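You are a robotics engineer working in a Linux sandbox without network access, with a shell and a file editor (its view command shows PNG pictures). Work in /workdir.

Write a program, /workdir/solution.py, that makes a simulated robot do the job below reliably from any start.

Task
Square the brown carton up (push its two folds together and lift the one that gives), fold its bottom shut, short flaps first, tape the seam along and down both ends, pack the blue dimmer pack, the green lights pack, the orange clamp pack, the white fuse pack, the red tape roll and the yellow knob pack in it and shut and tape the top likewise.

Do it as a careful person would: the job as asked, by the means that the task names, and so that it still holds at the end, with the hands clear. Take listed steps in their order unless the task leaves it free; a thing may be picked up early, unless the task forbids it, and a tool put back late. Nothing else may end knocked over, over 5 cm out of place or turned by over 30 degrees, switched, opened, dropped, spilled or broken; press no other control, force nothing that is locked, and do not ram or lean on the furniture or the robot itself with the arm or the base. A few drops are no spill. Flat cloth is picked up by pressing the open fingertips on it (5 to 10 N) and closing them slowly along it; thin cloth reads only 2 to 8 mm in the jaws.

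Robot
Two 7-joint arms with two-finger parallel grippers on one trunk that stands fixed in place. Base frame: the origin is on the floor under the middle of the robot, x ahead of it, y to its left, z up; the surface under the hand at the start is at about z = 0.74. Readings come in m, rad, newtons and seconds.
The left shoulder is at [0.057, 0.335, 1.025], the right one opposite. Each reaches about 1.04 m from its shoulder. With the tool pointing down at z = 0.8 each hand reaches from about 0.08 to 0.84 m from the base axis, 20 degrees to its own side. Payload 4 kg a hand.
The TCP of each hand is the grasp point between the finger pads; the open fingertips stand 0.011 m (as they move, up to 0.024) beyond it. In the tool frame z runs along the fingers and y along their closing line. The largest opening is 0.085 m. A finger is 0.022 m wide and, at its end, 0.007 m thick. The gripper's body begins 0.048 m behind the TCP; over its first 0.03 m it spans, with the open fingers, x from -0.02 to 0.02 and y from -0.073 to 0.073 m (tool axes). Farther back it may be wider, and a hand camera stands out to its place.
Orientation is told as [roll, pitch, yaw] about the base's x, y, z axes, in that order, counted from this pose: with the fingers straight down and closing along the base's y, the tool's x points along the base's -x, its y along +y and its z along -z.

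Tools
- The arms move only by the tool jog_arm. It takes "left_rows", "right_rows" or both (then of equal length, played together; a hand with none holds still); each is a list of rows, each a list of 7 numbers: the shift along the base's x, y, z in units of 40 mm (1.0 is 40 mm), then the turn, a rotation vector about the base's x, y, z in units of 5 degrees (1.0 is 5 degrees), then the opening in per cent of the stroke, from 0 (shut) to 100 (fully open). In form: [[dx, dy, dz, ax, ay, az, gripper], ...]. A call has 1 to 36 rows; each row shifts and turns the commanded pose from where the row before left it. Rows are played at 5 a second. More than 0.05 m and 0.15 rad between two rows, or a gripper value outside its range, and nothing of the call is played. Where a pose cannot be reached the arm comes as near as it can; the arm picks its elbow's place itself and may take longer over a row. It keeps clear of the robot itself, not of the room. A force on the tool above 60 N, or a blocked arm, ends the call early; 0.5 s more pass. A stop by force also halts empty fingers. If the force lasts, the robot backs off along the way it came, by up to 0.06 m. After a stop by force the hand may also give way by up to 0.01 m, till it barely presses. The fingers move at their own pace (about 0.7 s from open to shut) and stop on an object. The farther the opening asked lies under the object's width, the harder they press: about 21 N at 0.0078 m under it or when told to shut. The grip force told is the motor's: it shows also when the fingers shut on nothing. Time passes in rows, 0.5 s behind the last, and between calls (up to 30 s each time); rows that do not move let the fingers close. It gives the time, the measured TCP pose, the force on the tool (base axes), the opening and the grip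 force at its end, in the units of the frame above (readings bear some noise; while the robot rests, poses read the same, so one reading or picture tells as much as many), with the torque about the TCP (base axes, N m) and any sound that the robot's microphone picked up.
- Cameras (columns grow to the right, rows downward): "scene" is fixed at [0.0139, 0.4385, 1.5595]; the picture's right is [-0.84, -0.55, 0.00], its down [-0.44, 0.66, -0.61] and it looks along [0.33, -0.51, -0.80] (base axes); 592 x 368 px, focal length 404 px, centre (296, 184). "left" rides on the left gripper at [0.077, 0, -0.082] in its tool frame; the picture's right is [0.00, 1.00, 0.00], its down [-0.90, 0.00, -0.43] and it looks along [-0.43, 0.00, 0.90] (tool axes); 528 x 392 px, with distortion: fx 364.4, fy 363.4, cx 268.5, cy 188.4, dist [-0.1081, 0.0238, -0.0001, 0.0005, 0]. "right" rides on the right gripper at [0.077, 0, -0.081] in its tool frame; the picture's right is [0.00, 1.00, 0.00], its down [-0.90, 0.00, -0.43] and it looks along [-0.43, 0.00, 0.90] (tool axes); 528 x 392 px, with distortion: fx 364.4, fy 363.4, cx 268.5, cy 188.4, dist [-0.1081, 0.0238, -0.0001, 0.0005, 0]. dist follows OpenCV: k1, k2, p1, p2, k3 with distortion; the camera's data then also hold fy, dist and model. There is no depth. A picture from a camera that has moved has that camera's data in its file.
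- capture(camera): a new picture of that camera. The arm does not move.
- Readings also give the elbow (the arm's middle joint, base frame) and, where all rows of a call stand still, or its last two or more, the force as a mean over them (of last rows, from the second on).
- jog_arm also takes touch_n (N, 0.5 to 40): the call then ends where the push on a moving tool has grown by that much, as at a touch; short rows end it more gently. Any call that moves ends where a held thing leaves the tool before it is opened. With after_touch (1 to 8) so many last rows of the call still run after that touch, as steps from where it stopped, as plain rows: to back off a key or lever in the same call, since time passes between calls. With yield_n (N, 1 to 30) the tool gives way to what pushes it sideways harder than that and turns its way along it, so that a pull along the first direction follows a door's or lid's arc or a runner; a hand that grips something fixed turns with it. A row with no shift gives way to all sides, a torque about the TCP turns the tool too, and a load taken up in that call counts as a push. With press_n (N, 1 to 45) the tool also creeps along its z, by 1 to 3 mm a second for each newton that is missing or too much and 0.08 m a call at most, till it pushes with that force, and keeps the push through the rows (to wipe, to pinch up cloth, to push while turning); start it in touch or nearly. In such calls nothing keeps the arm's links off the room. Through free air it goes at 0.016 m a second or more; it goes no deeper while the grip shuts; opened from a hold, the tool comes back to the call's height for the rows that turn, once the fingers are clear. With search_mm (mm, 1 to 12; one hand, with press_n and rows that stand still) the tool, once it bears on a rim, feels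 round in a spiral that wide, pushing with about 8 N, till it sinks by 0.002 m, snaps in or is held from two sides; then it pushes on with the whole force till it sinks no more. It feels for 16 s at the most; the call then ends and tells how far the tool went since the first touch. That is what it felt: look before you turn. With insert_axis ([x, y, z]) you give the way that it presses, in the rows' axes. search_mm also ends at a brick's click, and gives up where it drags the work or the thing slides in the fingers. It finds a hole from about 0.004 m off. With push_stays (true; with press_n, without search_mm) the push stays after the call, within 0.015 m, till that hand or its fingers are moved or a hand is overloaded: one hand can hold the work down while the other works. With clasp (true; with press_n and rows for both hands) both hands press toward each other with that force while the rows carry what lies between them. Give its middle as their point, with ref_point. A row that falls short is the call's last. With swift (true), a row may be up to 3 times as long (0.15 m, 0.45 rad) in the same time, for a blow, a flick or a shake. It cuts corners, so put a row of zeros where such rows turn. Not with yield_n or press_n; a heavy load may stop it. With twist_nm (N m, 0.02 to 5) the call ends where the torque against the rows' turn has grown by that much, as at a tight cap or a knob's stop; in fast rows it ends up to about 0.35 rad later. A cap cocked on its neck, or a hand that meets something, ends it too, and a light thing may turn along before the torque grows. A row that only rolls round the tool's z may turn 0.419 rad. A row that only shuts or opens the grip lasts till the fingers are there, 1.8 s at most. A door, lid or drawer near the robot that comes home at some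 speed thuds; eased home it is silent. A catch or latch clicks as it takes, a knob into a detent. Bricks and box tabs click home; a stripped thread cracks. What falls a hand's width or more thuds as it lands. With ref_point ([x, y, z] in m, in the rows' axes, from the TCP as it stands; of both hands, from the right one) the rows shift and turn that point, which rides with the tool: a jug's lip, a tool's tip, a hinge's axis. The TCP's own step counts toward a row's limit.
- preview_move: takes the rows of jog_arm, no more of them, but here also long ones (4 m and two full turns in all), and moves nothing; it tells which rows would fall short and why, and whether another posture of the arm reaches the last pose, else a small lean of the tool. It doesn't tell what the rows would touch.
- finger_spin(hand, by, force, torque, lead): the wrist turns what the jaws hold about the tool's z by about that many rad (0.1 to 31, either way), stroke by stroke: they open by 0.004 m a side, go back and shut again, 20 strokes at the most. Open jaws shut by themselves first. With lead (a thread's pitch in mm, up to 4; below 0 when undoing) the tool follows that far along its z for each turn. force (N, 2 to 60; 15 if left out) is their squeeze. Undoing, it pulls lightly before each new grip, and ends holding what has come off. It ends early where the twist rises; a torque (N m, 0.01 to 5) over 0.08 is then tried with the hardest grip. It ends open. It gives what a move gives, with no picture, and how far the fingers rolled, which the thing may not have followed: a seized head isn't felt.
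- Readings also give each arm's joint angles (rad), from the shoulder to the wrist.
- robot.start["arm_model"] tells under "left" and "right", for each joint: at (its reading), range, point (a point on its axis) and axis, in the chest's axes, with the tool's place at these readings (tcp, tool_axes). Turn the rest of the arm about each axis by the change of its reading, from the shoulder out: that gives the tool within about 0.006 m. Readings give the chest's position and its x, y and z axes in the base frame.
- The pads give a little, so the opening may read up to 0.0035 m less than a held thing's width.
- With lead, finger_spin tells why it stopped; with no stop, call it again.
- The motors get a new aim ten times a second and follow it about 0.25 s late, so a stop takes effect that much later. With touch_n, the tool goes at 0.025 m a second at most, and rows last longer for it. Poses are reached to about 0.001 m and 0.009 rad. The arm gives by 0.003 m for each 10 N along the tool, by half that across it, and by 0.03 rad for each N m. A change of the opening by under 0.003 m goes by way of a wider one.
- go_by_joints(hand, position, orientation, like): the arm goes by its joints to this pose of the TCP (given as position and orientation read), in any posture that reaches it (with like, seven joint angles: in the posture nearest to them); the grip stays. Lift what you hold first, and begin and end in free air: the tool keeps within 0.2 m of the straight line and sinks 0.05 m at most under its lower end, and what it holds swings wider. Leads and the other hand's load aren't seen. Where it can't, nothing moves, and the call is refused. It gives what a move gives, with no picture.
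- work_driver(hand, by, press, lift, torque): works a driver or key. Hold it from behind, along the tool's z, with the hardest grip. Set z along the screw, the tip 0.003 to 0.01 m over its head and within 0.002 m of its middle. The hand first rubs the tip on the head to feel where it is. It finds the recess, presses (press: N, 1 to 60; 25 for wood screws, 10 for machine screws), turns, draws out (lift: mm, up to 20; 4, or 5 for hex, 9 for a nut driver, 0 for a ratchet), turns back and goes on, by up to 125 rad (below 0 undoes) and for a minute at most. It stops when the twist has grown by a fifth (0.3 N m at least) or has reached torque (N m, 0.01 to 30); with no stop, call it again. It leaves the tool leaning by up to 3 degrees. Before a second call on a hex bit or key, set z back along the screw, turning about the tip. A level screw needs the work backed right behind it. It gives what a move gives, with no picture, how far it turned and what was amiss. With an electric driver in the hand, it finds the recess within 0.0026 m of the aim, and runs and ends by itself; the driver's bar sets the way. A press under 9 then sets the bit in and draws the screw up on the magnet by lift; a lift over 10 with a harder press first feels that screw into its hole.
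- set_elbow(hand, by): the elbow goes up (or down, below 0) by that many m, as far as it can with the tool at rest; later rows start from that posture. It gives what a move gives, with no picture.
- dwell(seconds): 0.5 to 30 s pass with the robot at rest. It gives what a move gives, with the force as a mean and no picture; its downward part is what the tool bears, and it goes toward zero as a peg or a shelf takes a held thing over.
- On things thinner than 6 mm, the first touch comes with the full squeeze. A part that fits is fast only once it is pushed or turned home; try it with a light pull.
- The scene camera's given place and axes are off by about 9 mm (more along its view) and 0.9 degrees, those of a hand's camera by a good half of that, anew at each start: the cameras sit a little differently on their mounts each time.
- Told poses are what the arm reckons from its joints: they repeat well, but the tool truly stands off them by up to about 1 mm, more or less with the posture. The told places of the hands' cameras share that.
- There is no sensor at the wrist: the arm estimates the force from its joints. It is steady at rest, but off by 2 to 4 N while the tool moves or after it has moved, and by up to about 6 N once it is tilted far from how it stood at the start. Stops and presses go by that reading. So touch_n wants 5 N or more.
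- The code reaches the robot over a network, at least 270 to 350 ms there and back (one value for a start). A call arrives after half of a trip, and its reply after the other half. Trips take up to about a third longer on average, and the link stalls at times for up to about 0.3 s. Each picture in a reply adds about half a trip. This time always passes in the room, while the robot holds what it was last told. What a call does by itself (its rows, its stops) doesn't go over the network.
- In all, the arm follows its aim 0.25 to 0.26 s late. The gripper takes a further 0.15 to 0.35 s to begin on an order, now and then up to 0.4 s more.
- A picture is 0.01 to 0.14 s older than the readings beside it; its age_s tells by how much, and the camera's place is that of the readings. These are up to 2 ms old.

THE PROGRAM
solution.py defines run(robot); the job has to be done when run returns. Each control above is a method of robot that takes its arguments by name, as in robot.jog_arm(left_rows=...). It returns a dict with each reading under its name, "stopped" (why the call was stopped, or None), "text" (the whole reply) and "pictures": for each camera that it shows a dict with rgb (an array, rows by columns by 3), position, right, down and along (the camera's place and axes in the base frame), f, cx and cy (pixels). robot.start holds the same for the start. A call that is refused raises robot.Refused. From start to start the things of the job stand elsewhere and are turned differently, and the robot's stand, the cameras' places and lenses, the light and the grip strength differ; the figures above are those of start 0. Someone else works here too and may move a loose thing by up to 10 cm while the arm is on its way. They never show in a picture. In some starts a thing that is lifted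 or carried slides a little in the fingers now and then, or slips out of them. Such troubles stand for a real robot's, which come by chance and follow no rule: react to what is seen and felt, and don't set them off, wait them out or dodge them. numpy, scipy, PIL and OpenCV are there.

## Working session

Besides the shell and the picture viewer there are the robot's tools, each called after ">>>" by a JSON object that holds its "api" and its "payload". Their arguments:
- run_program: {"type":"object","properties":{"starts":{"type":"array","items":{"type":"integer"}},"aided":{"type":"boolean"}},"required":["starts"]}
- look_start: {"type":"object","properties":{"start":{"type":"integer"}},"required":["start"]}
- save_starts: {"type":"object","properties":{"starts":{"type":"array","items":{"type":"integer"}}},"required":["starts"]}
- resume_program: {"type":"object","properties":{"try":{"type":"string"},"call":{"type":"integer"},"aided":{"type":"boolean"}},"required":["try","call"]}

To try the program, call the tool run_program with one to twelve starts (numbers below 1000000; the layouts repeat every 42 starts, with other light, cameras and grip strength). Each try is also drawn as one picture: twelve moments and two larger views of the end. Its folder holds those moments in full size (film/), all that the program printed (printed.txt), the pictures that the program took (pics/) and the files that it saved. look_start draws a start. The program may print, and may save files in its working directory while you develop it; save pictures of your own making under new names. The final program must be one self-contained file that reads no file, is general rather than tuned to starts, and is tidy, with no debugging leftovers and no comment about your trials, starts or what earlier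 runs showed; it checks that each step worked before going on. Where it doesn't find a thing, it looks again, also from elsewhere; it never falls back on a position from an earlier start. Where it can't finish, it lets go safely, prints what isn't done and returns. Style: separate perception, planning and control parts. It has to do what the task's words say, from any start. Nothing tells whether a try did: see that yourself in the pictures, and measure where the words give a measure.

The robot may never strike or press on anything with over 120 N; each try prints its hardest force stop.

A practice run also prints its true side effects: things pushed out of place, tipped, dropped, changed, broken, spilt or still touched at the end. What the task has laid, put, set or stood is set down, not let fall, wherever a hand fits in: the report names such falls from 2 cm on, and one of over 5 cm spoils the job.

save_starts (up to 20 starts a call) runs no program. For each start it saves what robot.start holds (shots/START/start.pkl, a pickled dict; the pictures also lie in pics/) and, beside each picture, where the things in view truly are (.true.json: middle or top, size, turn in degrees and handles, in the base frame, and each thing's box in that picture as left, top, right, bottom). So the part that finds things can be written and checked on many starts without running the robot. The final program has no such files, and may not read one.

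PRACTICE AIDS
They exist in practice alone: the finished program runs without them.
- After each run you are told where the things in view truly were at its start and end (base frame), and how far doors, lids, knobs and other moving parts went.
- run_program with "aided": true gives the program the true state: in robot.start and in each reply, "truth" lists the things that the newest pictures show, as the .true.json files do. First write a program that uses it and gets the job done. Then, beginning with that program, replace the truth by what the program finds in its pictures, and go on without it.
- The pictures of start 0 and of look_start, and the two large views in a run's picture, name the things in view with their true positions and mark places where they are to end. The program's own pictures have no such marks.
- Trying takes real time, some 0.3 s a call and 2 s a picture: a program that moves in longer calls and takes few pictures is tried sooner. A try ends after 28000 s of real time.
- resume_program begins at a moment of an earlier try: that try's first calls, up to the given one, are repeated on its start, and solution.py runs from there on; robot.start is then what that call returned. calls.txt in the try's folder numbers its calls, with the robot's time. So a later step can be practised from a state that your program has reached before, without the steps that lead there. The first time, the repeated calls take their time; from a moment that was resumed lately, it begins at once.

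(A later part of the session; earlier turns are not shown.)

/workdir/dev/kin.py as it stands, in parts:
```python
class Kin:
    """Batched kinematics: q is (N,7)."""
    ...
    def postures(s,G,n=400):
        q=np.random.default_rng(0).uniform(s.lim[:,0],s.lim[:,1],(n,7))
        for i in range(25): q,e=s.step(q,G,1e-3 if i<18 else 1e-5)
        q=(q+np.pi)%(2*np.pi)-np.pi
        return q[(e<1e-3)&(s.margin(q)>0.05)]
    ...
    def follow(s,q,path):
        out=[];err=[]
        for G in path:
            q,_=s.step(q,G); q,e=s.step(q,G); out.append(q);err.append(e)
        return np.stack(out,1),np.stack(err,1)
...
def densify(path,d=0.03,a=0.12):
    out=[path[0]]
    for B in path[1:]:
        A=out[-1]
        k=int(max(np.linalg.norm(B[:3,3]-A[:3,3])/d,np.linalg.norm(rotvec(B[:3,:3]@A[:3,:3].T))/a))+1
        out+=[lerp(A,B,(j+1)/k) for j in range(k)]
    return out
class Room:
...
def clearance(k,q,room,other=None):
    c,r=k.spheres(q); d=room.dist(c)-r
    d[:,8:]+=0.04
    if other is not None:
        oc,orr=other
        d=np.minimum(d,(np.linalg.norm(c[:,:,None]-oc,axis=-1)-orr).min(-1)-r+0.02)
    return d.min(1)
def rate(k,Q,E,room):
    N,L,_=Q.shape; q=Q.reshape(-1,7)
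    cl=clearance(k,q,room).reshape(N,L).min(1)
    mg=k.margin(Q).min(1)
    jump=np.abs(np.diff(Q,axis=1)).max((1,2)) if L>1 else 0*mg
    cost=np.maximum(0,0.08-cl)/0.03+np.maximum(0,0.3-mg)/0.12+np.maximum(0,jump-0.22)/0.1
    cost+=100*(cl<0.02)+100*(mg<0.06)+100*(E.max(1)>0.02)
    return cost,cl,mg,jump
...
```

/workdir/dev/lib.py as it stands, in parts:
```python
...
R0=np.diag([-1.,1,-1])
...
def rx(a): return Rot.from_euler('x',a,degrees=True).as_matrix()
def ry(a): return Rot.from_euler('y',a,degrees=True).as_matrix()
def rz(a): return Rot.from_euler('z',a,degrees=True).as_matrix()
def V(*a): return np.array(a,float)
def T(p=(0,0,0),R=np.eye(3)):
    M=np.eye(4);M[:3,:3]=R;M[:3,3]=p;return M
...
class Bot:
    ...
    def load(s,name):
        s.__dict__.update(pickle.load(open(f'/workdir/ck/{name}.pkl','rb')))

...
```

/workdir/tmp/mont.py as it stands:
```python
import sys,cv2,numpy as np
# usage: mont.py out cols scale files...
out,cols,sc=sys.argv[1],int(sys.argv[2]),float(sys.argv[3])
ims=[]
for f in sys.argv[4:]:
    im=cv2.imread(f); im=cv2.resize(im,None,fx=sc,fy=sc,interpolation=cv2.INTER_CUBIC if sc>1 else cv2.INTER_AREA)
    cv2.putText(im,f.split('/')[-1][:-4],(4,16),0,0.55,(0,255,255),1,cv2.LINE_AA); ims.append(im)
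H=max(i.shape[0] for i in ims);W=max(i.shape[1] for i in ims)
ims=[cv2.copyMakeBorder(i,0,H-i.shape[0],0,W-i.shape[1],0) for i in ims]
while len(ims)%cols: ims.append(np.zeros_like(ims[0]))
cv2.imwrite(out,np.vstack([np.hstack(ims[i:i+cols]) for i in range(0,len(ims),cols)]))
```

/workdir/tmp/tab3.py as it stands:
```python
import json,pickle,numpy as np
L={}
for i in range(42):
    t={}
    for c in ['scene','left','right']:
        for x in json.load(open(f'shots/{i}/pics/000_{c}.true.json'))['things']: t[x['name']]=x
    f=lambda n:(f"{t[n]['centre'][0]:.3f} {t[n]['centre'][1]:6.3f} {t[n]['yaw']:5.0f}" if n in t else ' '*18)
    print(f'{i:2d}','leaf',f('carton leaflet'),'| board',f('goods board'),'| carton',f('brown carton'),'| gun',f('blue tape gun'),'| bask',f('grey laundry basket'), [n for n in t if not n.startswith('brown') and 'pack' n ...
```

```bash
cd /workdir; cat > dev/off.py <<'EOF'
import sys; sys.path.insert(0,'/workdir/dev')
exec(open('/workdir/dev/lib.py').read()); exec(open('/workdir/dev/kin.py').read())
am=pickle.load(open('/workdir/shots/19/start.pkl','rb'))['arm_model']
K={h:Kin(am[h]) for h in H}
def best(h,path,room,n=120):
    k=K[h]; path=densify(path,0.05,0.2); qs=k.postures(path[0],n)
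    if not len(qs): return 999,None,None
    Q,E=k.follow(qs,path); c,cl,mg,jp=rate(k,Q,E,room); i=c.argmin()
    return c[i],Q[i],(cl[i],mg[i],jp[i])
EOF
cat > tmp/s1.py <<'EOF'
exec(open('/workdir/dev/off.py').read())
def tape_path(C,psi,top,tau):
    GT=T([-0.2,0.0335,-0.002],ry(-tau)@rz(180)@R0)
    W=lambda x,z,phi: T(V(*C,top)+rz(psi)@V(x,0,z),rz(psi)@ry(phi)@rx(90))@GT
    return [W(0.14,0.05,100),W(0.116,-0.055,100),W(0.116,0.012,95),W(0,0.012,85),W(0,0.012,55),W(-0.116,0.012,45),W(-0.116,-0.055,45),W(-0.13,-0.06,68),W(-0.15,0.05,68)]
for tau in (36,14):
  for dx,dy in ((0,0.05),(0,0),(0,-0.15),(0.1,0),(0.15,-0.15),(0.3,-0.05)):
    for cy in (-0.28,-0.2,-0.12):
        row=[]
        for psi in (-30,-15,0,15,30,45,60,75,90):
            c=max(best('right',tape_path((0.40+dx,cy+dy),psi,top,tau),Room(dx,dy),80)[0] for top in (0.911,0.845))
            row.append('%5.1f'%c if c<100 else '    -')
        print(tau,dx,dy,cy,*row,flush=True)
EOF
time python3 tmp/s1.py
```

```text
36 0 0.05 -0.28     -     -     -     -     -     -     -     -     -
36 0 0.05 -0.2     -     -     -     -     -     -     -     -     -
36 0 0.05 -0.12     -     -     -     -     -     -     -     -     -
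36 0 0 -0.28     -     -     -     -     -     -     -     -     -
36 0 0 -0.2     -     -     -     -     -     -     -     -     -
36 0 0 -0.12     -     -     -     -     -     -     -     -     -
36 0 -0.15 -0.28     -   2.0     -     -     -     -     -     -     -
36 0 -0.15 -0.2     -     -   2.0     -     -     -     -     -     -
36 0 -0.15 -0.12     -     -     -     -     -     -     -     -     -
36 0.1 0 -0.28     -     -     -     -     -     -     -     -     -
36 0.1 0 -0.2     -     -     -     -     -     -     -     -     -
36 0.1 0 -0.12     -     -     -     -     -     -     -     -     -
36 0.15 -0.15 -0.28     -     -     -     -     -     -     -     -     -
36 0.15 -0.15 -0.2     -     -     -     -     -     -     -     -     -
36 0.15 -0.15 -0.12     -     -     -     -     -     -     -     -     -
36 0.3 -0.05 -0.28     -     -     -     -     -     -     -     -     -
36 0.3 -0.05 -0.2     -     -     -     -     -     -     -     -     -
36 0.3 -0.05 -0.12     -     -     -     -     -     -     -     -     -
14 0 0.05 -0.28     -     -     -     -     -     -     -     -     -
14 0 0.05 -0.2     -     -     -     -     -     -     -     -     -
14 0 0.05 -0.12     -     -     -     -     -     -     -     -     -
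14 0 0 -0.28     -     -     -     -     -     -     -     -     -
14 0 0 -0.2     -     -     -   3.4     -     -     -     -     -
14 0 0 -0.12     -     -     -     -     -     -     -     -     -
14 0 -0.15 -0.28     -   1.5     -     -     -     -     -     -     -
14 0 -0.15 -0.2     -     -   0.5   2.4     -     -     -     -     -
14 0 -0.15 -0.12     -     -     -   1.3     -     -     -     -     -
14 0.1 0 -0.28     -     -     -     -     -     -     -     -     -
14 0.1 0 -0.2     -     -     -     -     -     -     -     -     -
14 0.1 0 -0.12     -     -     -     -     -     -     -     -     -
14 0.15 -0.15 -0.28     -     -     -     -     -     -     -     -     -
14 0.15 -0.15 -0.2     -     -     -     -     -     -     -     -     -
14 0.15 -0.15 -0.12     -     -     -     -     -     -     -     -     -
14 0.3 -0.05 -0.28     -     -     -     -     -     -     -     -     -
14 0.3 -0.05 -0.2     -     -     -     -     -     -     -     -     -
14 0.3 -0.05 -0.12     -     -     -     -     -     -     -     -     -
real	0m12.944s
user	0m12.413s
sys	0m0.236s
```

```bash
cd /workdir; cat > tmp/s2.py <<'EOF'
exec(open('/workdir/dev/off.py').read())
def tape_path(C,psi,top,tau):
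    GT=T([-0.2,0.0335,-0.002],ry(-tau)@rz(180)@R0)
    W=lambda x,z,phi: T(V(*C,top)+rz(psi)@V(x,0,z),rz(psi)@ry(phi)@rx(90))@GT
    return [W(0.14,0.05,100),W(0.116,-0.055,100),W(0.116,0.012,95),W(0,0.012,85),W(0,0.012,55),W(-0.116,0.012,45),W(-0.116,-0.055,45),W(-0.13,-0.06,68),W(-0.15,0.05,68)]
k=K['right']
for tau in (36,14):
 for dx,dy in ((0,0),(0.15,0)):
  room=Room(dx,dy)
  for psi in (-15,0,20,45,70):
    P=tape_path((0.40+dx,-0.2+dy),psi,0.911,tau)
    s=''
    for G in P:
        qs=k.postures(G,200); w=(G@[0,0,-0.3095,1])[:3]; d=np.linalg.norm(w-[0.06,-0.335,1.025])
        if len(qs): cl=clearance(k,qs,room); s+=' %.2f:%3d/%.2f'%(d,(cl>0.02).sum(),cl.max())
        else: s+=' %.2f:  -     '%d
    print(tau,dx,psi,s)
EOF
time python3 tmp/s2.py
```

```text
36 0 -15  0.62:102/0.12 0.55: 87/0.12 0.55: 94/0.13 0.41: 93/0.13 0.25: 17/0.12 0.21:  -      0.15:  -      0.20:  -      0.31: 71/0.12
36 0 0  0.67: 88/0.12 0.60: 90/0.12 0.60: 98/0.12 0.46: 84/0.13 0.30: 68/0.13 0.22:  -      0.17:  -      0.24:  -      0.33: 68/0.13
36 0 20  0.72: 28/0.11 0.66: 83/0.11 0.66: 83/0.12 0.52: 84/0.13 0.37: 62/0.13 0.31: 79/0.12 0.27:102/0.10 0.33: 56/0.13 0.40: 49/0.13
36 0 45  0.76:  -      0.71:  -      0.71:  -      0.59: 63/0.12 0.48: 58/0.13 0.44: 29/0.04 0.41: 36/0.04 0.45: 47/0.13 0.50: 26/0.11
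36 0 70  0.77:  -      0.72:  -      0.73:  -      0.64:  -      0.57: 43/0.12 0.57:  -      0.55:  5/0.05 0.56: 13/0.11 0.60:  -     
36 0.15 -15  0.74:  -      0.68:108/0.11 0.68:110/0.12 0.52:113/0.13 0.34: 91/0.13 0.21:  -      0.15:  -      0.28: 97/0.13 0.35: 99/0.13
36 0.15 0  0.80:  -      0.74:  -      0.74:  3/0.10 0.58:108/0.13 0.39: 89/0.13 0.26: 29/0.13 0.21:  -      0.33: 78/0.13 0.40: 73/0.13
36 0.15 20  0.86:  -      0.80:  -      0.80:  -      0.65: 88/0.12 0.49: 68/0.13 0.38: 51/0.12 0.35: 54/0.12 0.44: 58/0.13 0.48: 63/0.13
36 0.15 45  0.90:  -      0.85:  -      0.85:  -      0.72:  -      0.60: 82/0.12 0.54: 21/0.04 0.52: 21/0.04 0.57: 34/0.12 0.61: 24/0.10
36 0.15 70  0.90:  -      0.86:  -      0.86:  -      0.78:  -      0.71:  -      0.69:  -      0.68:  -      0.69:  -      0.73:  -     
14 0 -15  0.56: 83/0.12 0.51: 68/0.12 0.50: 74/0.12 0.36: 62/0.13 0.23:  -      0.14:  -      0.09:  -      0.15:  -      0.23:  -     
14 0 0  0.62: 94/0.12 0.57: 83/0.12 0.56: 88/0.12 0.42: 65/0.13 0.30: 49/0.13 0.21:  -      0.18:  -      0.23:  -      0.29: 66/0.13
14 0 20  0.68: 90/0.11 0.64: 90/0.06 0.63: 90/0.11 0.50: 71/0.12 0.40: 56/0.13 0.32: 53/0.09 0.30: 49/0.09 0.34: 39/0.12 0.38: 47/0.12
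14 0 45  0.74:  -      0.70: 23/0.06 0.70: 20/0.10 0.59: 63/0.12 0.51: 54/0.12 0.46: 10/0.06 0.45: 18/0.06 0.47: 33/0.12 0.50: 18/0.06
14 0 70  0.76:  -      0.73:  -      0.73:  -      0.65:  -      0.60:  -      0.58:  -      0.58:  -      0.58:  -      0.61:  -     
14 0.15 -15  0.69:134/0.11 0.64:115/0.11 0.64:113/0.11 0.48: 82/0.13 0.34: 50/0.13 0.20:  -      0.16:  -      0.26: 17/0.13 0.30: 70/0.13
14 0.15 0  0.76:  -      0.71:112/0.10 0.70:110/0.11 0.55: 85/0.12 0.42: 59/0.13 0.29: 51/0.13 0.27: 35/0.12 0.34: 38/0.13 0.37: 64/0.13
14 0.15 20  0.83:  -      0.79:  -      0.78:  -      0.64: 83/0.11 0.53: 57/0.12 0.42: 43/0.09 0.41: 23/0.09 0.47: 49/0.12 0.49: 56/0.12
14 0.15 45  0.88:  -      0.85:  -      0.84:  -      0.73:  -      0.65: 38/0.10 0.58:  0/0.01 0.57:  4/0.05 0.61: 10/0.06 0.63:  -     
14 0.15 70  0.90:  -      0.87:  -      0.87:  -      0.79:  -      0.74:  -      0.72:  -      0.71:  -      0.72:  -      0.74:  -     
real	0m4.022s
user	0m4.179s
sys	0m0.040s
```

```bash
cd /workdir; cat > tmp/s3.py <<'EOF'
exec(open('/workdir/dev/off.py').read())
def tape_path(C,psi,top,tau):
    GT=T([-0.2,0.0335,-0.002],ry(-tau)@rz(180)@R0)
    W=lambda x,z,phi: T(V(*C,top)+rz(psi)@V(x,0,z),rz(psi)@ry(phi)@rx(90))@GT
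    return [W(0.13,0.03,88),W(0.116,-0.05,88),W(0.116,0.012,88),W(0,0.012,75),W(0,0.012,55),W(-0.116,0.012,48),W(-0.116,-0.05,48),W(-0.125,-0.055,66),W(-0.14,0.03,66)]
tau=int(sys.argv[1])
psis=(-50,-40,-30,-20,-10,0,10,20,30,40,50,60)
print(' '*22,*['%4d'%p for p in psis])
for dx,dy in ((0,0.05),(0,-0.15),(0.1,0),(0.15,0.05),(0.15,-0.15),(0.3,-0.05)):
  for cx in (0.32,0.37,0.42):
    for cy in (-0.3,-0.22,-0.14):
        row=[]
        for psi in psis:
            Ps=[tape_path((cx+dx,cy+dy),psi,top,tau) for top in (0.911,0.845)]
            d=[np.linalg.norm((G@[0,0,-0.3095,1])[:3]-[0.06,-0.335,1.025]) for P in Ps for G in P]
            if min(d)<0.25 or max(d)>0.73: row.append('   .'); continue
            c=max(best('right',P,Room(dx,dy),120)[0] for P in Ps)
            row.append('%4.1f'%c if c<100 else '   -')
        print('%5.2f %5.2f %5.2f %4.2f'%(dx,dy,cx,-cy),*row,flush=True)
EOF
(python3 tmp/s3.py 36 > tmp/s3a.txt & python3 tmp/s3.py 12 > tmp/s3b.txt; wait); paste tmp/s3a.txt <(cut -c23- tmp/s3b.txt | sed 's/^/|/')
```

```text
                        -50  -40  -30  -20  -10    0   10   20   30   40   50   60	|  -50  -40  -30  -20  -10    0   10   20   30   40   50   60
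 0.00  0.05  0.32 0.30    .    .    .    .    .    .    .  3.6    -    -    -    -	|    .    .    .    .    .    .    -    -    -    -    -    -
 0.00  0.05  0.32 0.22    .    .    .    .    .    .    .    .  4.4  3.2  3.9    -	|    .    .    .    .    .    .    .    .  3.8    -    -    -
 0.00  0.05  0.32 0.14    .    .    .    .    .    .    .    .    .    .  2.5  2.1	|    .    .    .    .    .    .    .    .    .  1.9    -    -
 0.00  0.05  0.37 0.30    .    .    .    .    .    .    .  3.5    -    -    -    -	|    .    .    .    .    .    .    -    -    -    -    -    -
 0.00  0.05  0.37 0.22    .    .    .    .    .    .    .    .  2.9    -    -    -	|    .    .    .    .    .    .    .  2.8  3.4    -    -    -
 0.00  0.05  0.37 0.14    -    .    .    .    .    .    .    .    .  2.4  2.1    -	|    .    .    .    .    .    .    .    .  2.6  2.1    -    -
 0.00  0.05  0.42 0.30    .    .    .    .    .    .    .  3.4    -    -    -    -	|    .    .    .    .    .    .    -    -    -    -    -    -
 0.00  0.05  0.42 0.22    .    .    .    .    .    .    .    .  2.3    -    -    .	|    .    .    .    .    .    .    .  2.4  3.5    -    -    .
 0.00  0.05  0.42 0.14    -    .    .    .    .    .    .    .    .  2.6    .    .	|    .    .    .    .    .    .    .    .  2.6    -    .    .
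 0.00 -0.15  0.32 0.30    .    .    .  1.5  0.2  0.6  2.2    -    -    -    -    -	|    .    .  2.9  1.6  1.0  1.2    -    -    -    -    -    -
 0.00 -0.15  0.32 0.22    .    .    .    .  3.0  0.5  0.4  1.4    -    -    -    -	|    .    .    .    .  1.9  0.0  0.5  1.8    -    -    -    -
 0.00 -0.15  0.32 0.14    .    .    .    .    .    .  2.3  0.2  0.6  1.6    -    -	|    .    .    .    .    .    -  1.2  0.0  1.0  2.5    -    -
 0.00 -0.15  0.37 0.30    .    .    .  2.0  0.4  0.6  2.1    -    -    -    -    -	|    .    .  3.4  1.9  1.0  0.5  3.3    -    -    -    -    -
 0.00 -0.15  0.37 0.22    .    .    .    .    .  0.8  0.0  0.9    -    -    -    -	|    .    .    .    .  1.6  0.0  0.0  1.4    -    -    -    -
 0.00 -0.15  0.37 0.14    .    .    .    .    .    .  1.8  0.0  0.4  1.5    -    -	|    .    .    .    .    .  2.9  0.3  0.0  0.9  3.0    -    -
 0.00 -0.15  0.42 0.30    .    .    .    .  0.4  1.6    -    -    -    .    .    -	|    .    .    .  1.9  1.0  1.3    -    -    .    .    .    .
 0.00 -0.15  0.42 0.22    .    .    .    .    .  0.8  0.7  2.0    -    -    -    -	|    .    .    .    .  1.0  0.0  0.3  2.0    -    -    -    -
 0.00 -0.15  0.42 0.14    .    .    .    .    .    .  1.2  0.4  1.6    -    -    -	|    .    .    .    .    .  1.4  0.0  0.9  2.5    -    -    -
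 0.10  0.00  0.32 0.30    .    .    .    .    .    .  2.0  3.1    -    -    -    -	|    .    .    .    .    .  2.9  2.5    -    -    -    -    -
 0.10  0.00  0.32 0.22    .    .    .    .    .    .    .  2.2  1.7    -    -    -	|    .    .    .    .    .    .  2.3  1.9  3.1    -    -    -
 0.10  0.00  0.32 0.14    .    .    .    .    .    .    .    .  2.4  2.1    -    .	|    .    .    .    .    .    .    .  2.0  1.3  2.9    -    .
 0.10  0.00  0.37 0.30    .    .    .    .    .    .  1.6    -    .    .    .    .	|    .    .    .    .    .  2.1  3.1    -    .    .    .    .
 0.10  0.00  0.37 0.22    .    .    .    .    .    .    .  1.7    -    .    .    .	|    .    .    .    .    .    .  1.3  1.9    -    .    .    .
 0.10  0.00  0.37 0.14    -    .    .    .    .    .    .    .    .    .    .    .	|    .    .    .    .    .    .    .  0.9  2.5    .    .    .
 0.10  0.00  0.42 0.30    .    .    .    .    .    -    .    .    .    .    .    .	|    .    .    .    .  3.6  1.6    -    .    .    .    .    .
 0.10  0.00  0.42 0.22    .    .    .    .    .    .  3.0    .    .    .    .    .	|    .    .    .    .    .  2.3  1.2    .    .    .    .    .
 0.10  0.00  0.42 0.14    -    .    .    .    .    .    .    .    .    .    .    .	|    .    .    .    .    .    .  1.7    .    .    .    .    .
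 0.15  0.05  0.32 0.30    .    .    .    .    .    .  3.3  3.9    .    .    .    .	|    .    .    .    .    .    -  3.2    -    -    .    .    .
 0.15  0.05  0.32 0.22    .    .    .    .    .    .    .  2.8    -    .    .    .	|    .    .    .    .    .    .  2.5  2.3    -    .    .    .
 0.15  0.05  0.32 0.14    -    -    .    .    .    .    .    .    .    .    .    .	|    .    .    .    .    .    .    .  1.7  2.2    .    .    .
 0.15  0.05  0.37 0.30    .    .    .    .    .    .    -    .    .    .    .    .	|    .    .    .    .    .  2.3  3.6    .    .    .    .    .
 0.15  0.05  0.37 0.22    -    .    .    .    .    .    .    .    .    .    .    .	|    .    .    .    .    .    .  1.4    .    .    .    .    .
 0.15  0.05  0.37 0.14    -    -    .    .    .    .    .    .    .    .    .    .	|    .    .    .    .    .    .  2.5    .    .    .    .    .
 0.15  0.05  0.42 0.30    .    .    .    .    .    .    .    .    .    .    .    .	|    .    .    .    .    -  2.2    .    .    .    .    .    .
 0.15  0.05  0.42 0.22    -    .    .    .    .    .    .    .    .    .    .    .	|    .    .    .    .    .  2.3    .    .    .    .    .    .
 0.15  0.05  0.42 0.14    -  2.4    .    .    .    .    .    .    .    .    .    .	|    -    .    .    .    .    .    .    .    .    .    .    .
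 0.15 -0.15  0.32 0.30    .    .    .    .  1.8    .    .    .    .    .    .    .	|    .    .    .  1.8  1.4    -    .    .    .    .    .    .
 0.15 -0.15  0.32 0.22    .    .    .    .    .  0.8    -    .    .    .    .    .	|    .    .    .    .  0.7  0.0  1.9    .    .    .    .    .
 0.15 -0.15  0.32 0.14    .    .    .    .    .    .  0.9    -    .    .    .    .	|    .    .    .    .    .  0.9  0.0  1.9    .    .    .    .
 0.15 -0.15  0.37 0.30    .    .    .    .    .    .    .    .    .    .    .    .	|    .    .  3.4  1.8    .    .    .    .    .    .    .    .
 0.15 -0.15  0.37 0.22    .    .    .    .    .    .    .    .    .    .    .    .	|    .    .    .    .  0.2  2.4    .    .    .    .    .    .
 0.15 -0.15  0.37 0.14    .    .    .    .    .    .    .    .    .    .    .    .	|    .    .    .    .  2.0  0.2  2.5    .    .    .    .    .
 0.15 -0.15  0.42 0.30    .    .    .    .    .    .    .    .    .    .    .    .	|    .    .  3.1    .    .    .    .    .    .    .    .    .
 0.15 -0.15  0.42 0.22    .    .    .    .    .    .    .    .    .    .    .    .	|    .    .    .  1.5  2.4    .    .    .    .    .    .    .
 0.15 -0.15  0.42 0.14    .    .    .    .    .    .    .    .    .    .    .    .	|    .    .    .    .  1.5    .    .    .    .    .    .    .
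 0.30 -0.05  0.32 0.30    .    .    .    .    .    .    .    .    .    .    .    .	|    .    .    .  3.4    .    .    .    .    .    .    .    .
 0.30 -0.05  0.32 0.22    .    .    .    .    .    .    .    .    .    .    .    .	|    .    .    .    .    .    .    .    .    .    .    .    .
 0.30 -0.05  0.32 0.14    -    .    .    .    .    .    .    .    .    .    .    .	|    .    .    .    .  2.8    .    .    .    .    .    .    .
 0.30 -0.05  0.37 0.30    .    .    .    .    .    .    .    .    .    .    .    .	|    .    .  4.1    .    .    .    .    .    .    .    .    .
 0.30 -0.05  0.37 0.22  2.4    .    .    .    .    .    .    .    .    .    .    .	|    .    .    .  2.6    .    .    .    .    .    .    .    .
 0.30 -0.05  0.37 0.14  2.9    -    .    .    .    .    .    .    .    .    .    .	|  2.7    .    .  3.2    .    .    .    .    .    .    .    .
 0.30 -0.05  0.42 0.30  2.2    .    .    .    .    .    .    .    .    .    .    .	|    -  3.6    .    .    .    .    .    .    .    .    .    .
 0.30 -0.05  0.42 0.22  1.3  2.8    .    .    .    .    .    .    .    .    .    .	|  2.5  3.3  2.3    .    .    .    .    .    .    .    .    .
 0.30 -0.05  0.42 0.14  1.3  1.6    .    .    .    .    .    .    .    .    .    .	|  1.4  1.6  2.2    .    .    .    .    .    .    .    .    .
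```

```bash
cd /workdir; python3 tmp/tab3.py 2>&1 | cut -c1-200 | head -60; cat runs/014_start19/out.txt | cut -c1-220 | head -40; sed -n 1,5p runs/020_start19/log.txt | cut -c1-1500
```

```text
 0 leaf 0.656 -0.150   -91 | board 0.365  0.185   -91 | carton 0.379 -0.084   -75 | gun                    | bask                    []
 1 leaf 0.710 -0.295   -90 | board 0.393  0.095  -178 | carton 0.420 -0.225   -90 | gun                    | bask                    []
 2 leaf 0.770 -0.262   -94 | board 0.478  0.086   -89 | carton 0.528 -0.142   -86 | gun                    | bask                    []
 3 leaf                    | board 0.565 -0.005   -89 | carton 0.474 -0.268  -102 | gun                    | bask 0.730  0.225  -180 ['blue t-shirt']
 4 leaf                    | board 0.440  0.140   -90 | carton 0.392 -0.125   -72 | gun                    | bask                    []
 5 leaf 0.669 -0.265   -93 | board 0.390  0.090   -90 | carton 0.350 -0.188   -97 | gun 0.414 -0.593    -1 | bask                    ['blue t-shirt']
 6 leaf 0.758 -0.208   -85 | board                    | carton 0.462 -0.147  -104 | gun                    | bask                    []
 7 leaf 0.667 -0.320   -91 | board 0.325  0.112   177 | carton                    | gun                    | bask 0.630  0.275  -180 ['blue t-shirt']
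 8 leaf 0.705 -0.178   -96 | board 0.389  0.255  -172 | carton 0.390 -0.131   -71 | gun                    | bask 0.680  0.375   180 ['blue t-shirt']
 9 leaf 0.708 -0.195   -87 | board 0.440  0.140   -90 | carton 0.411 -0.164   -86 | gun                    | bask                    []
10 leaf 0.654 -0.248   -89 | board 0.402  0.089   -89 | carton 0.357 -0.136   -97 | gun                    | bask                    []
11 leaf 0.650 -0.291   -86 | board 0.390  0.040   -90 | carton 0.364 -0.230   -85 | gun                    | bask                    []
12 leaf                    | board 0.541  0.136   -89 | carton 0.507 -0.161   -68 | gun                    | bask                    []
13 leaf 0.656 -0.214   -84 | board 0.336  0.177     6 | carton 0.394 -0.144   -85 | gun                    | bask 0.630  0.375  -180 ['blue t-shirt']
14 leaf 0.660 -0.245   -90 | board 0.390  0.090   -90 | carton 0.405 -0.139   -86 | gun 0.410 -0.575     0 | bask                    []
15 leaf                    | board 0.483  0.089   -89 | carton 0.456 -0.199   -81 | gun                    | bask                    []
16 leaf 0.666 -0.246   -88 | board                    | carton 0.389 -0.166   -79 | gun                    | bask                    []
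17 leaf 0.640 -0.315   -83 | board                    | carton 0.373 -0.216   -79 | gun                    | bask                    []
18 leaf 0.707 -0.170   -93 | board 0.440  0.140   -90 | carton 0.411 -0.148   -72 | gun 0.452 -0.552   -13 | bask                    []
19 leaf 0.660 -0.195   -90 | board 0.390  0.140   -90 | carton 0.370 -0.125   -90 | gun                    | bask                    []
20 leaf                    | board 0.490  0.040   -90 | carton 0.470 -0.225   -90 | gun                    | bask                    []
21 leaf 0.653 -0.268   -91 | board 0.384  0.085   -91 | carton 0.370 -0.157   -94 | gun                    | bask 0.630  0.325  -180 ['blue t-shirt']
22 leaf                    | board 0.390 -0.010   -90 | carton                    | gun 0.409 -0.671   -14 | bask 0.630  0.225   180 ['blue t-shirt']
23 leaf                    | board 0.430  0.138   -88 | carton 0.399 -0.150   -89 | gun                    | bask 0.680  0.375   180 ['blue t-shirt']
24 leaf 0.666 -0.314   -88 | board 0.418  0.037   -91 | carton 0.352 -0.249   -90 | gun 0.410 -0.628     3 | bask                    []
25 leaf 0.653 -0.189   -87 | board 0.357  0.152     2 | carton 0.355 -0.199   -89 | gun                    | bask                    []
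26 leaf                    | board 0.490  0.190   -90 | carton 0.479 -0.070   -69 | gun                    | bask                    []
27 leaf 0.695 -0.309   -91 | board 0.385  0.146    -1 | carton                    | gun                    | bask 0.680  0.275  -180 ['blue t-shirt']
28 leaf                    | board 0.394  0.044   -96 | carton 0.395 -0.293   -78 | gun 0.387 -0.601     0 | bask                    []
29 leaf                    | board 0.486  0.094   -90 | carton 0.453 -0.179  -105 | gun                    | bask                    []
30 leaf 0.660 -0.195   -90 | board                    | carton 0.418 -0.084   -90 | gun                    | bask                    []
31 leaf 0.654 -0.159   -93 | board 0.379  0.190   -91 | carton 0.341 -0.068  -100 | gun                    | bask 0.630  0.425  -180 ['blue t-shirt']
32 leaf 0.671 -0.252   -91 | board 0.390  0.090   -90 | carton                    | gun                    | bask 0.630  0.325  -180 ['blue t-shirt']
33 leaf                    | board 0.449  0.064    -5 | carton 0.469 -0.225   -76 | gun                    | bask                    []
34 leaf 0.696 -0.271   -98 | board                    | carton 0.427 -0.201  -108 | gun                    | bask                    []
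35 leaf                    | board 0.687  0.085   -90 | carton 0.685 -0.155  -103 | gun                    | bask                    []
36 leaf 0.719 -0.210   -89 | board 0.440  0.140   -90 | carton 0.431 -0.108  -100 | gun                    | bask                    []
37 leaf 0.710 -0.345   -90 | board 0.440 -0.010   -90 | carton 0.473 -0.278   -91 | gun                    | bask                    []
38 leaf 0.653 -0.363   -88 | board 0.391 -0.013   -91 | carton 0.373 -0.246  -106 | gun                    | bask                    []
39 leaf 0.658 -0.268   -88 | board                    | carton 0.379 -0.224   -83 | gun 0.408 -0.617     9 | bask                    []
40 leaf                    | board 0.440  0.140   -90 | carton 0.420 -0.125   -90 | gun                    | bask                    []
41 leaf                    | board 0.440  0.140   -90 | carton 0.420 -0.125   -90 | gun                    | bask                    []
posture left [ 1.21  0.49  0.62  1.77  2.69 -0.94  1.19] cost 1.2 clear 0.101 margin 0.37 jump 0.07 transit 0.092 sink 0.000 (direct 104.7)
posture right [ 0.12  0.41  0.81  2.09  2.46 -1.18  1.09] cost 1.6 clear 0.119 margin 0.25 jump 0.22 transit 0.126 sink 0.005 (direct 104.9)
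[11] push[-0.0272  0.7426][-0.3634  0.7478] [0.371, -0.127, 0.742] -90.0 0 lw=2.1 FL [-0.7 21.5  7.5] FR [ -1.9 -21.7   0.3]
[12] a20[-0.0318  0.7424][-0.3632  0.7902] [0.371, -0.132, 0.744] -90.0 1 lw=16.8 FL [2.4 6.7 0.9] FR [-1.5 -8.3 -0.4]
[13] a60[-0.0772  0.7454][-0.3508  0.863 ] [0.371, -0.178, 0.744] -90.0 1 lw=59.1 FL [-0.2  8.2  3.4] FR [-1.6 -3.7  2.6]
[14] a90[-0.1331  0.7489][-0.3347  0.8804] [0.372, -0.233, 0.747] -91.0 3 lw=94.4 FL [-2.2  9.9  9.8] FR [ 0.3 -1.4  2.1]
[16] press right p [ 0.3696 -0.3257  0.8963] err [-0.4  0.4  7.1] [ 1.2 -0.3  0.1] F [-3.4 -1.2 17.2] M [ 0.47 -0.02  0.22] w 0.0473 6.1 el [ 0.23 -0.31  1.41]
[16] press[-0.1348  0.7492][-0.3366  0.8675] [0.373, -0.234, 0.747] -90.0 3 lw=93.2 FL [-0.4  5.9  7.8] FR [-3.4 -1.2 17.2]
[17] level left p [ 0.3703 -0.1197  0.753 ] err [0.3 2.2 3.7] [ 0.2 -0.  -0.2] F [0.  5.4 8.3] M [ 0.31  0.14 -0.22] w 0.0881 4.4 el [0.36 0.19 1.29]
[17] level right p [ 0.3705 -0.3196  0.9059] err [ 0.5 -0.1  4.4] [ 0.7 -0.2 -0.1] F [-4.9 -1.9 10.6] M [ 0.15 -0.4   0.12] w 0.048 9.5 el [ 0.15 -0.25  1.43]
[17] level[-0.1348  0.7492][-0.3418  0.8846] [0.374, -0.235, 0.746] -90.0 2 lw=89.4 FL [0.  5.4 8.3] FR [-4.9 -1.9 10.6]
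  STOP stopped in row 4 (left hand): the held thing left the tool; the commanded pose is now the measured one
  TEXT ['stopped in row 4 (left hand): the held thing left the tool; the commanded pose is now the measured one']
[18] left away[-0.0976  0.7794][-0.3429  0.8849] [0.374, -0.227, 0.742] -90.0 0 lw=83.7 FL [ 3.2 -0.8  0. ] FR [-0.3 -1.5  3.8]
[20] over140[-0.0919  0.7737][-0.2458  0.85  ] [0.376, -0.248, 0.746] -91.0 3 lw=135.0 FL [  1.6  11.1 -19.7] FR [ -5.3 -18.5  38.9]
  STOP stopped in row 7 (right hand): the held thing left the tool; the commanded pose is now the measured one
  TEXT ['stopped in row 7 (right hand): the held thing left the tool; the commanded pose is now the measured one']
[22] back[-0.0977  0.7786][-0.2593  0.8574] [0.373, -0.257, 0.742] -91.0 0 lw=126.3 FL [ 0.1 -0.4 -1.5] FR [-1.   0.3  1. ]
[23] free[-0.0973  0.7783][-0.3429  0.913 ] [0.374, -0.257, 0.742] -91.0 0 lw=85.2 FL [ 0.5 -1.  -1.6] FR [-1.7  1.4 -1.1]
[24] free[-0.0973  0.7783][-0.343  0.913] [0.374, -0.257, 0.742] -91.0 0 lw=85.2 FL [ 0.4 -1.3 -1.4] FR [-1.   1.1 -0.6]
[26] again[-0.0972  0.7784][-0.3658  0.8836] [0.374, -0.257, 0.742] -91.0 0 lw=86.3 FL [ 1.2 -0.8 -1.2] FR [-2.5 -1.4  8.9]
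  STOP stopped in row 12 (right hand): the held thing left the tool; the commanded pose is now the measured one
  TEXT ['stopped in row 12 (right hand): the held thing left the tool; the commanded pose is now the measured one']
[27] over140[-0.0969  0.7782][-0.2892  0.86  ] [0.373, -0.265, 0.742] -91.0 0 lw=126.5 FL [ 1.8  0.  -0.3] FR [-1.8  1.   0. ]
[30] back[-0.0971  0.7784][-0.3645  0.8842] [0.373, -0.269, 0.742] -91.0 0 lw=91.8 FL [ 0.4 -1.8 -2.1] FR [-4.9  1.3  8.9]
  STOP stopped in row 3 (right hand): the held thing left the tool; the commanded pose is now the measured one
  TEXT ['stopped in row 3 (right hand): the held thing left the tool; the commanded pose is now the measured one']
[31] free[-0.0972  0.7783][-0.3648  0.8881] [0.373, -0.269, 0.742] -91.0 0 lw=87.8 FL [ 0.5 -1.2 -1.7] FR [-1.5  0.6 -0.9]
[32] free[-0.0972  0.7783][-0.3647  0.888 ] [0.373, -0.269, 0.742] -91.0 0 lw=87.4 FL [ 0.2 -0.6 -2.5] FR [-2.9 -0.6 -0.3]
[34] again[-0.0971  0.7784][-0.3765  0.8842] [0.373, -0.269, 0.742] -91.0 0 lw=86.9 FL [ 0.1 -1.9 -2.4] FR [-3.6 -2.3 10.6]
  STOP stopped in row 10 (right hand): the held thing left the tool; the commanded pose is now the measured one
  TEXT ['stopped in row 10 (right hand): the held thing left the tool; the commanded pose is now the measured one']
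[35] over155[-0.0971  0.7783][-0.3012  0.8589] [0.372, -0.279, 0.742] -91.0 0 lw=127.5 FL [ 1.7 -1.5 -2.2] FR [-2.6  0.7  0.2]
  STOP stopped in row 6 (right hand): the force on the tool passed its limit at 78 N (the readings are from after the stop); the commanded pose is now the measured one
  TEXT ['stopped in row 6 (right hand): the force on the tool passed its limit at 78 N (the readings are from after the stop); the commanded pose is now the measured one']
[37] back[-0.0972  0.7785][-0.2766  0.8438] [0.375, -0.271, 0.742] -91.0 0 lw=135.0 FL [ 1.1 -0.5 -1.5] FR [-1.7  2.4  5.6]
[38] free[-0.0972  0.7784][-0.3775  0.9132] [0.375, -0.271, 0.742] -91.0 0 lw=89.8 FL [ 0.2 -0.5 -1.5] FR [-0.4 -0.6 -1.6]
[39] free[-0.0972  0.7783][-0.3775  0.9134] [0.375, -0.271, 0.742] -91.0 0 lw=89.8 FL [ 1.2 -1.  -1.9] FR [-0.4 -1.2 -0.3]
[41] again[-0.0971  0.7784][-0.3801  0.8836] [0.375, -0.271, 0.742] -91.0 0 lw=86.2 FL [ 0.4 -1.3 -1.5] FR [-1.6 -0.5 10.3]
  STOP stopped in row 11 (right hand): the held thing left the tool; the commanded pose is now the measured one
(1, 'go_by_joints', {'hand': 'right', 'position': [0.476160631060544, -0.36426565001725, 0.9578498051067951], 'orientation': [0.06914470251218258, -0.003952253615500778, -1.0364811390897053], 'like': [-0.7534671396507946, 0.46107667521628604, -0.9097415399246843, 1.7687068507108725, 0.38776039755231345, 1.042776977712672, 1.8231872639600186]}, {'stopped': None, 't': 3.3, 'left_position': [0.5203, 0.1561, 1.0357], 'left_orientation': [0.0, 0.0, 0.0], 'left_ft_force': [1.8, -2.1, 0.2], 'left_wrist_torque': [0.25, 0.25, 0.02], 'left_width': 0.0852, 'left_grasp_force': 0.0, 'left_joint angles': [-0.051, 0.546, -0.719, 1.288, 0.354, 1.433, 2.499], 'left_elbow': [0.275, 0.348, 1.386], 'right_position': [0.4765, -0.3638, 0.9579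], 'right_orientation': [0.07, -0.005, -1.037], 'right_ft_force': [-1.4, 0.0, -1.0], 'right_wrist_torque': [0.06, -0.11, 0.17], 'right_width': 0.0852, 'right_grasp_force': 0.0, 'right_joint angles': [-0.742, 0.454, -0.892, 1.768, 0.377, 1.038, 1.833], 'right_elbow': [0.1871, -0.4579, 1.405], 'chest position': [0.0001, 0.0, 1.0248], 'chest axes': [[1.0, 0.0, 0.0], [0.0, 1.0, 0.0], [0.0, 0.0, 1.0]], 'truth': [{'name': 'brown carton', 'centre': [0.37, -0.125, 0.742], 'size': [0.2, 0.101, 0.004], 'yaw': -90.0, 'tilt': 0, 'foot_top_z': [0.74, 0.743]}, {'name': 'blue dimmer pack', 'centre': [0.49, 0.192, 0.771], 'size': [0.072, 0.05, 0.04], 'yaw': -88.0, 'tilt': 0, 'foot_top_z': [0.751, 0.791]}, {'name': 'brown carton inside', 'top': [0.325, -0.125, 0.813], 'size': 
(2, 'go_by_joints', {'hand': 'right', 'position': [0.4285914545788908, -0.4674836881580652, 0.920227047501804], 'orientation': [0.1004863262695288, 0.09571094553729864, -2.0783405651127795], 'like': [-1.1039342793015892, 0.4351533504325721, -0.9084830798493685, 1.9614137014217452, 0.37752079510462694, 0.8115539554253441, 1.0733745279200375]}, {'stopped': None, 't': 6.4, 'left_position': [0.5204, 0.1561, 1.0357], 'left_orientation': [0.0, 0.0, 0.0], 'left_ft_force': [1.5, -1.7, -1.1], 'left_wrist_torque': [0.23, 0.18, 0.0], 'left_width': 0.0852, 'left_grasp_force': 0.1, 'left_joint angles': [-0.051, 0.546, -0.719, 1.288, 0.354, 1.433, 2.499], 'left_elbow': [0.275, 0.348, 1.386], 'right_position': [0.4288, -0.4679, 0.9205], 'right_orientation': [0.105, 0.096, -2.077], 'right_ft_force': [-1.6, 1.3, -0.4], 'right_wrist_torque': [-0.16, -0.25, 0.0], 'right_width': 0.0852, 'right_grasp_force': 0.0, 'right_joint angles': [-1.089, 0.422, -0.881, 1.965, 0.356, 0.799, 1.096], 'right_elbow': [0.131, -0.483, 1.4109], 'chest position':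 [0.0001, 0.0, 1.0248], 'chest axes': [[1.0, 0.0, 0.0], [0.0, 1.0, 0.0], [0.0, 0.0, 1.0]], 'truth': [{'name': 'brown carton', 'centre': [0.37, -0.125, 0.742], 'size': [0.2, 0.101, 0.004], 'yaw': -90.0, 'tilt': 0, 'foot_top_z': [0.74, 0.743]}, {'name': 'blue dimmer pack', 'centre': [0.49, 0.192, 0.771], 'size': [0.072, 0.05, 0.04], 'yaw': -88.0, 'tilt': 0, 'foot_top_z': [0.751, 0.791]}, {'name': 'brown carton inside', 'top': [0.325, -0.125, 0.813], 'size': [0
(3, 'go_by_joints', {'hand': 'right', 'position': [0.3535, -0.542, 0.889], 'orientation': [0.0, 0.20943951023931962, 3.141592653589793], 'like': [-1.4544014189523837, 0.40923002564885813, -0.9072246197740528, 2.1541205521326177, 0.36728119265694037, 0.5803309331380162, 0.3235617918800564]}, {'stopped': None, 't': 9.6, 'left_position': [0.5204, 0.1561, 1.0357], 'left_orientation': [0.0, 0.0, 0.0], 'left_ft_force': [2.3, -1.5, -0.7], 'left_wrist_torque': [0.25, 0.3, -0.08], 'left_width': 0.0852, 'left_grasp_force': 0.0, 'left_joint angles': [-0.051, 0.546, -0.719, 1.288, 0.354, 1.433, 2.499], 'left_elbow': [0.275, 0.348, 1.386], 'right_position': [0.3532, -0.5418, 0.8892], 'right_orientation': [0.002, 0.208, -3.14], 'right_ft_force': [-1.4, 0.9, -0.8], 'right_wrist_torque': [-0.19, -0.21, 0.14], 'right_width': 0.0852, 'right_grasp_force': 0.1, 'right_joint angles': [-1.436, 0.398, -0.881, 2.154, 0.342, 0.578, 0.349], 'right_elbow': [0.0739, -0.4881, 1.4148], 'chest position': [0.0001, 0.0, 1.0248], 'chest axes': [[1.0, 0.0, 0.0], [0.0, 1.0, 0.0], [0.0, 0.0, 1.0]], 'truth': [{'name': 'brown carton', 'centre': [0.37, -0.125, 0.742], 'size': [0.2, 0.101, 0.004], 'yaw': -90.0, 'tilt': 0, 'foot_top_z': [0.74, 0.743]}, {'name': 'blue dimmer pack', 'centre': [0.49, 0.192, 0.771], 'size': [0.072, 0.05, 0.04], 'yaw': -88.0, 'tilt':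 0, 'foot_top_z': [0.751, 0.791]}, {'name': 'brown carton inside', 'top': [0.325, -0.125, 0.813], 'size': [0.188, 0.128], 'yaw': -90.0}, {'name': 'green light
(4, 'go_by_joints', {'hand': 'left', 'position': [0.7229280536172201, 0.07792297796615269, 1.0765748551255936], 'orientation': [0.21745366834464902, -0.8424916182401676, -0.2794562593248795], 'like': [0.31248961169620604, 0.5390908936455768, -0.36106039471114965, 1.4252920567235916, 1.0760932867489281, 0.6908284786303226, 2.0761904371442577]}, {'stopped': None, 't': 12.9, 'left_position': [0.7235, 0.0778, 1.077], 'left_orientation': [0.213, -0.839, -0.27], 'left_ft_force': [1.3, -2.9, -2.1], 'left_wrist_torque': [0.33, 0.1, 0.34], 'left_width': 0.0852, 'left_grasp_force': 0.0, 'left_joint angles': [0.312, 0.541, -0.365, 1.417, 1.068, 0.7, 2.08], 'left_elbow': [0.2659, 0.2699, 1.3872], 'right_position': [0.3533, -0.5419, 0.8893], 'right_orientation': [0.002, 0.208, -3.138], 'right_ft_force': [-2.0, 0.3, -1.8], 'right_wrist_torque': [-0.07, -0.3, 0.04], 'right_width': 0.0852, 'right_grasp_force': 0.1, 'right_joint angles': [-1.435, 0.398, -0.881, 2.154, 0.342, 0.578, 0.349], 'right_elbow': [0.0739, -0.4881, 1.4148], 'chest position': [0.0001, 0.0, 1.0248], 'chest axes': [[1.0, 0.0, 0.0], [0.0, 1.0, 0.0], [0.0, 0.0, 1.0]], 'truth': [{'name': 'brown carton', 'centre': [0.37, -0.125, 0.742], 'size': [0.2, 0.101, 0.004], 'yaw': -90.0, 'tilt': 0, 'foot_top_z': [0.74, 0.743]}, {'name': 'blue dimmer pack', 'centre': [0.49, 0.192, 0.771], 'size': [0.072, 0.05, 0.04], 'yaw': -88.0, 'tilt': 0, 'foot_top_z': [0.751, 0.791]}, {'name': 'brown carton inside', 'top': [0.325, -0.125, 0.813], '
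(5, 'go_by_joints', {'hand': 'left', 'position': [0.6345588858480558, -0.15439336998610032, 1.0721197468155985], 'orientation': [0.43504906769527973, -0.9740081041341763, -1.2496951576817903], 'like': [0.675979223392412, 0.5321817872911535, -0.0031207894222993193, 1.5625841134471834, 1.7981865734978562, -0.05134304273935486, 1.6533808742885148]}, {'stopped': None, 't': 16.1, 'left_position': [0.6344, -0.1546, 1.0722], 'left_orientation': [0.443, -0.977, -1.253], 'left_ft_force': [-1.0, -2.3, -0.7], 'left_wrist_torque': [0.29, 0.04, 0.23], 'left_width': 0.0852, 'left_grasp_force': 0.0, 'left_joint angles': [0.667, 0.532, -0.021, 1.566, 1.653, -0.037, 1.803], 'left_elbow': [0.2308, 0.202, 1.387], 'right_position': [0.3533, -0.5419, 0.8893], 'right_orientation': [0.002, 0.208, -3.138], 'right_ft_force': [-0.5, -0.8, 0.0], 'right_wrist_torque': [0.06, -0.01, 0.04], 'right_width': 0.0852, 'right_grasp_force': 0.0, 'right_joint angles': [-1.435, 0.398, -0.881, 2.154, 0.342, 0.578, 0.349], 'right_elbow': [0.0739, -0.4881, 1.4148], 'chest position': [0.0001, 0.0, 1.0248], 'chest axes': [[1.0, 0.0, 0.0], [0.0, 1.0, 0.0], [0.0, 0.0, 1.0]], 'truth': [{'name': 'brown carton', 'centre': [0.37, -0.125, 0.742], 'size': [0.2, 0.101, 0.004], 'yaw': -90.0, 'tilt': 0, 'foot_top_z': [0.74, 0.743]}, {'name': 'blue dimmer pack', 'centre': [0.49, 0.192, 0.771], 'size': [0.072, 0.05, 0.04], 'yaw': -88.0, 'tilt': 0, 'foot_top_z': [0.751, 0.791]}, {'name': 'brown carton inside', 'top': [0.325, -0.125,
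```

```bash
cd /workdir; ls runs/014_start19/film runs/020_start19/film; python3 - <<'EOF'
import pickle
s=pickle.load(open('shots/19/start.pkl','rb'))
print(s.keys()); print(s['arm_model']['right']); print({k:(v.keys()) for k,v in s['pictures'].items()}); print(s['text'][:1500])
EOF
```

```text
runs/014_start19/film:
00_0s.png
01_14s.png
02_27s.png
03_38s.png
04_44s.png
05_50s.png
06_67s.png
07_84s.png
08_94s.png
09_108s.png
10_124s.png
11_126s.png

runs/020_start19/film:
00_0s.png
01_13s.png
02_20s.png
03_31s.png
04_39s.png
05_47s.png
06_53s.png
07_59s.png
08_59s.png
09_65s.png
10_68s.png
11_72s.png
dict_keys(['stopped', 'text', 't', 'left_position', 'left_orientation', 'left_ft_force', 'left_wrist_torque', 'left_width', 'left_grasp_force', 'left_joint angles', 'left_elbow', 'right_position', 'right_orientation', 'right_ft_force', 'right_wrist_torque', 'right_width', 'right_grasp_force', 'right_joint angles', 'right_elbow', 'chest position', 'chest axes', 'pictures', 'arm_model'])
{'at': [-0.40335, 0.48764, -0.91054, 1.57603, 0.39706, 1.27426, 2.57331], 'range': [[-3.05433, 3.05433], [-2.19911, 2.19911], [-3.05433, 3.05433], [0.03491, 2.53073], [-3.05433, 3.05433], [-2.04204, 2.04204], [-3.05433, 3.05433]], 'point': [[0.06, -0.33, -0.1284], [0.0579, -0.3349, 0.0], [0.1461, -0.3795, 0.1859], [0.2342, -0.4129, 0.3741], [0.3996, -0.3002, 0.3156], [0.4849, -0.2455, 0.2847], [0.4848, -0.2453, 0.1172]], 'axis': [[0.0, 0.0, 1.0], [0.3925, 0.9198, 0.0], [-0.431, 0.1839, -0.8834], [-0.4011, 0.8379, 0.3701], [-0.8061, -0.5148, 0.2919], [-0.5382, 0.8428, 0.0003], [0.0, -0.0003, 1.0]], 'slides': [False, False, False, False, False, False, False], 'tcp': [0.4848, -0.2453, -0.0248], 'tool_axes': [[-1.0, 0.0, 0.0], [0.0, 1.0, 0.0003], [0.0, 0.0003, -1.0]]}
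{'scene': dict_keys(['position', 'right', 'down', 'along', 'f', 'cx', 'cy', 'age_s', 'rgb']), 'right': dict_keys(['position', 'right', 'down', 'along', 'f', 'cx', 'cy', 'fy', 'dist', 'model', 'age_s', 'rgb']), 'left': dict_keys(['position', 'right', 'down', 'along', 'f', 'cx', 'cy', 'fy', 'dist', 'model', 'age_s', 'rgb'])}
t: 0.0
left_position: [0.5204, 0.1561, 1.0357]
left_orientation: [0.0, 0.0, 0.0]
left_ft_force: [0.0, 0.0, 0.0]
left_wrist_torque: [0.0, 0.0, 0.0]
left_width: 0.0852
left_grasp_force: 0.0
left_joint angles: [-0.051, 0.546, -0.719, 1.288, 0.354, 1.433, 2.499]
left_elbow: [0.275, 0.348, 1.386]
right_position: [0.4849, -0.2454, 1.0]
right_orientation: [0.0, 0.0, 0.0]
right_ft_force: [0.0, 0.0, 0.0]
right_wrist_torque: [0.0, 0.0, 0.0]
right_width: 0.0852
right_grasp_force: 0.1
right_joint angles: [-0.403, 0.487, -0.911, 1.576, 0.398, 1.274, 2.573]
right_elbow: [0.2338, -0.413, 1.3988]
chest position: [0.0001, 0.0, 1.0248]
chest axes: [[1.0, 0.0, 0.0], [0.0, 1.0, 0.0], [0.0, 0.0, 1.0]]
```

```bash
cd /workdir; ls runs/020_start19/pics runs/017_start0/pics; python3 tmp/mont.py tmp/b.png 2 1.5 $(ls runs/020_start19/pics/*.png | grep -v /000_ | head -4)
```

```text
runs/017_start0/pics:
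000_left.json
000_left.png
000_right.json
000_right.png
000_scene.json
000_scene.png
003_right.json
003_right.png
007_right.json
007_right.png
009_right.json
009_right.png
022_right.json
022_right.png
030_right.json
030_right.png
033_right.json
033_right.png
036_right.json
036_right.png
049_right.json
049_right.png

runs/020_start19/pics:
000_left.json
000_left.png
000_right.json
000_right.png
000_scene.json
000_scene.png
011_right.json
011_right.png
026_scene.json
026_scene.png
027_right.json
027_right.png
038_scene.json
038_scene.png
043_scene.json
043_scene.png
045_scene.json
045_scene.png
047_scene.json
047_scene.png
049_scene.json
049_scene.png
052_scene.json
052_scene.png
```

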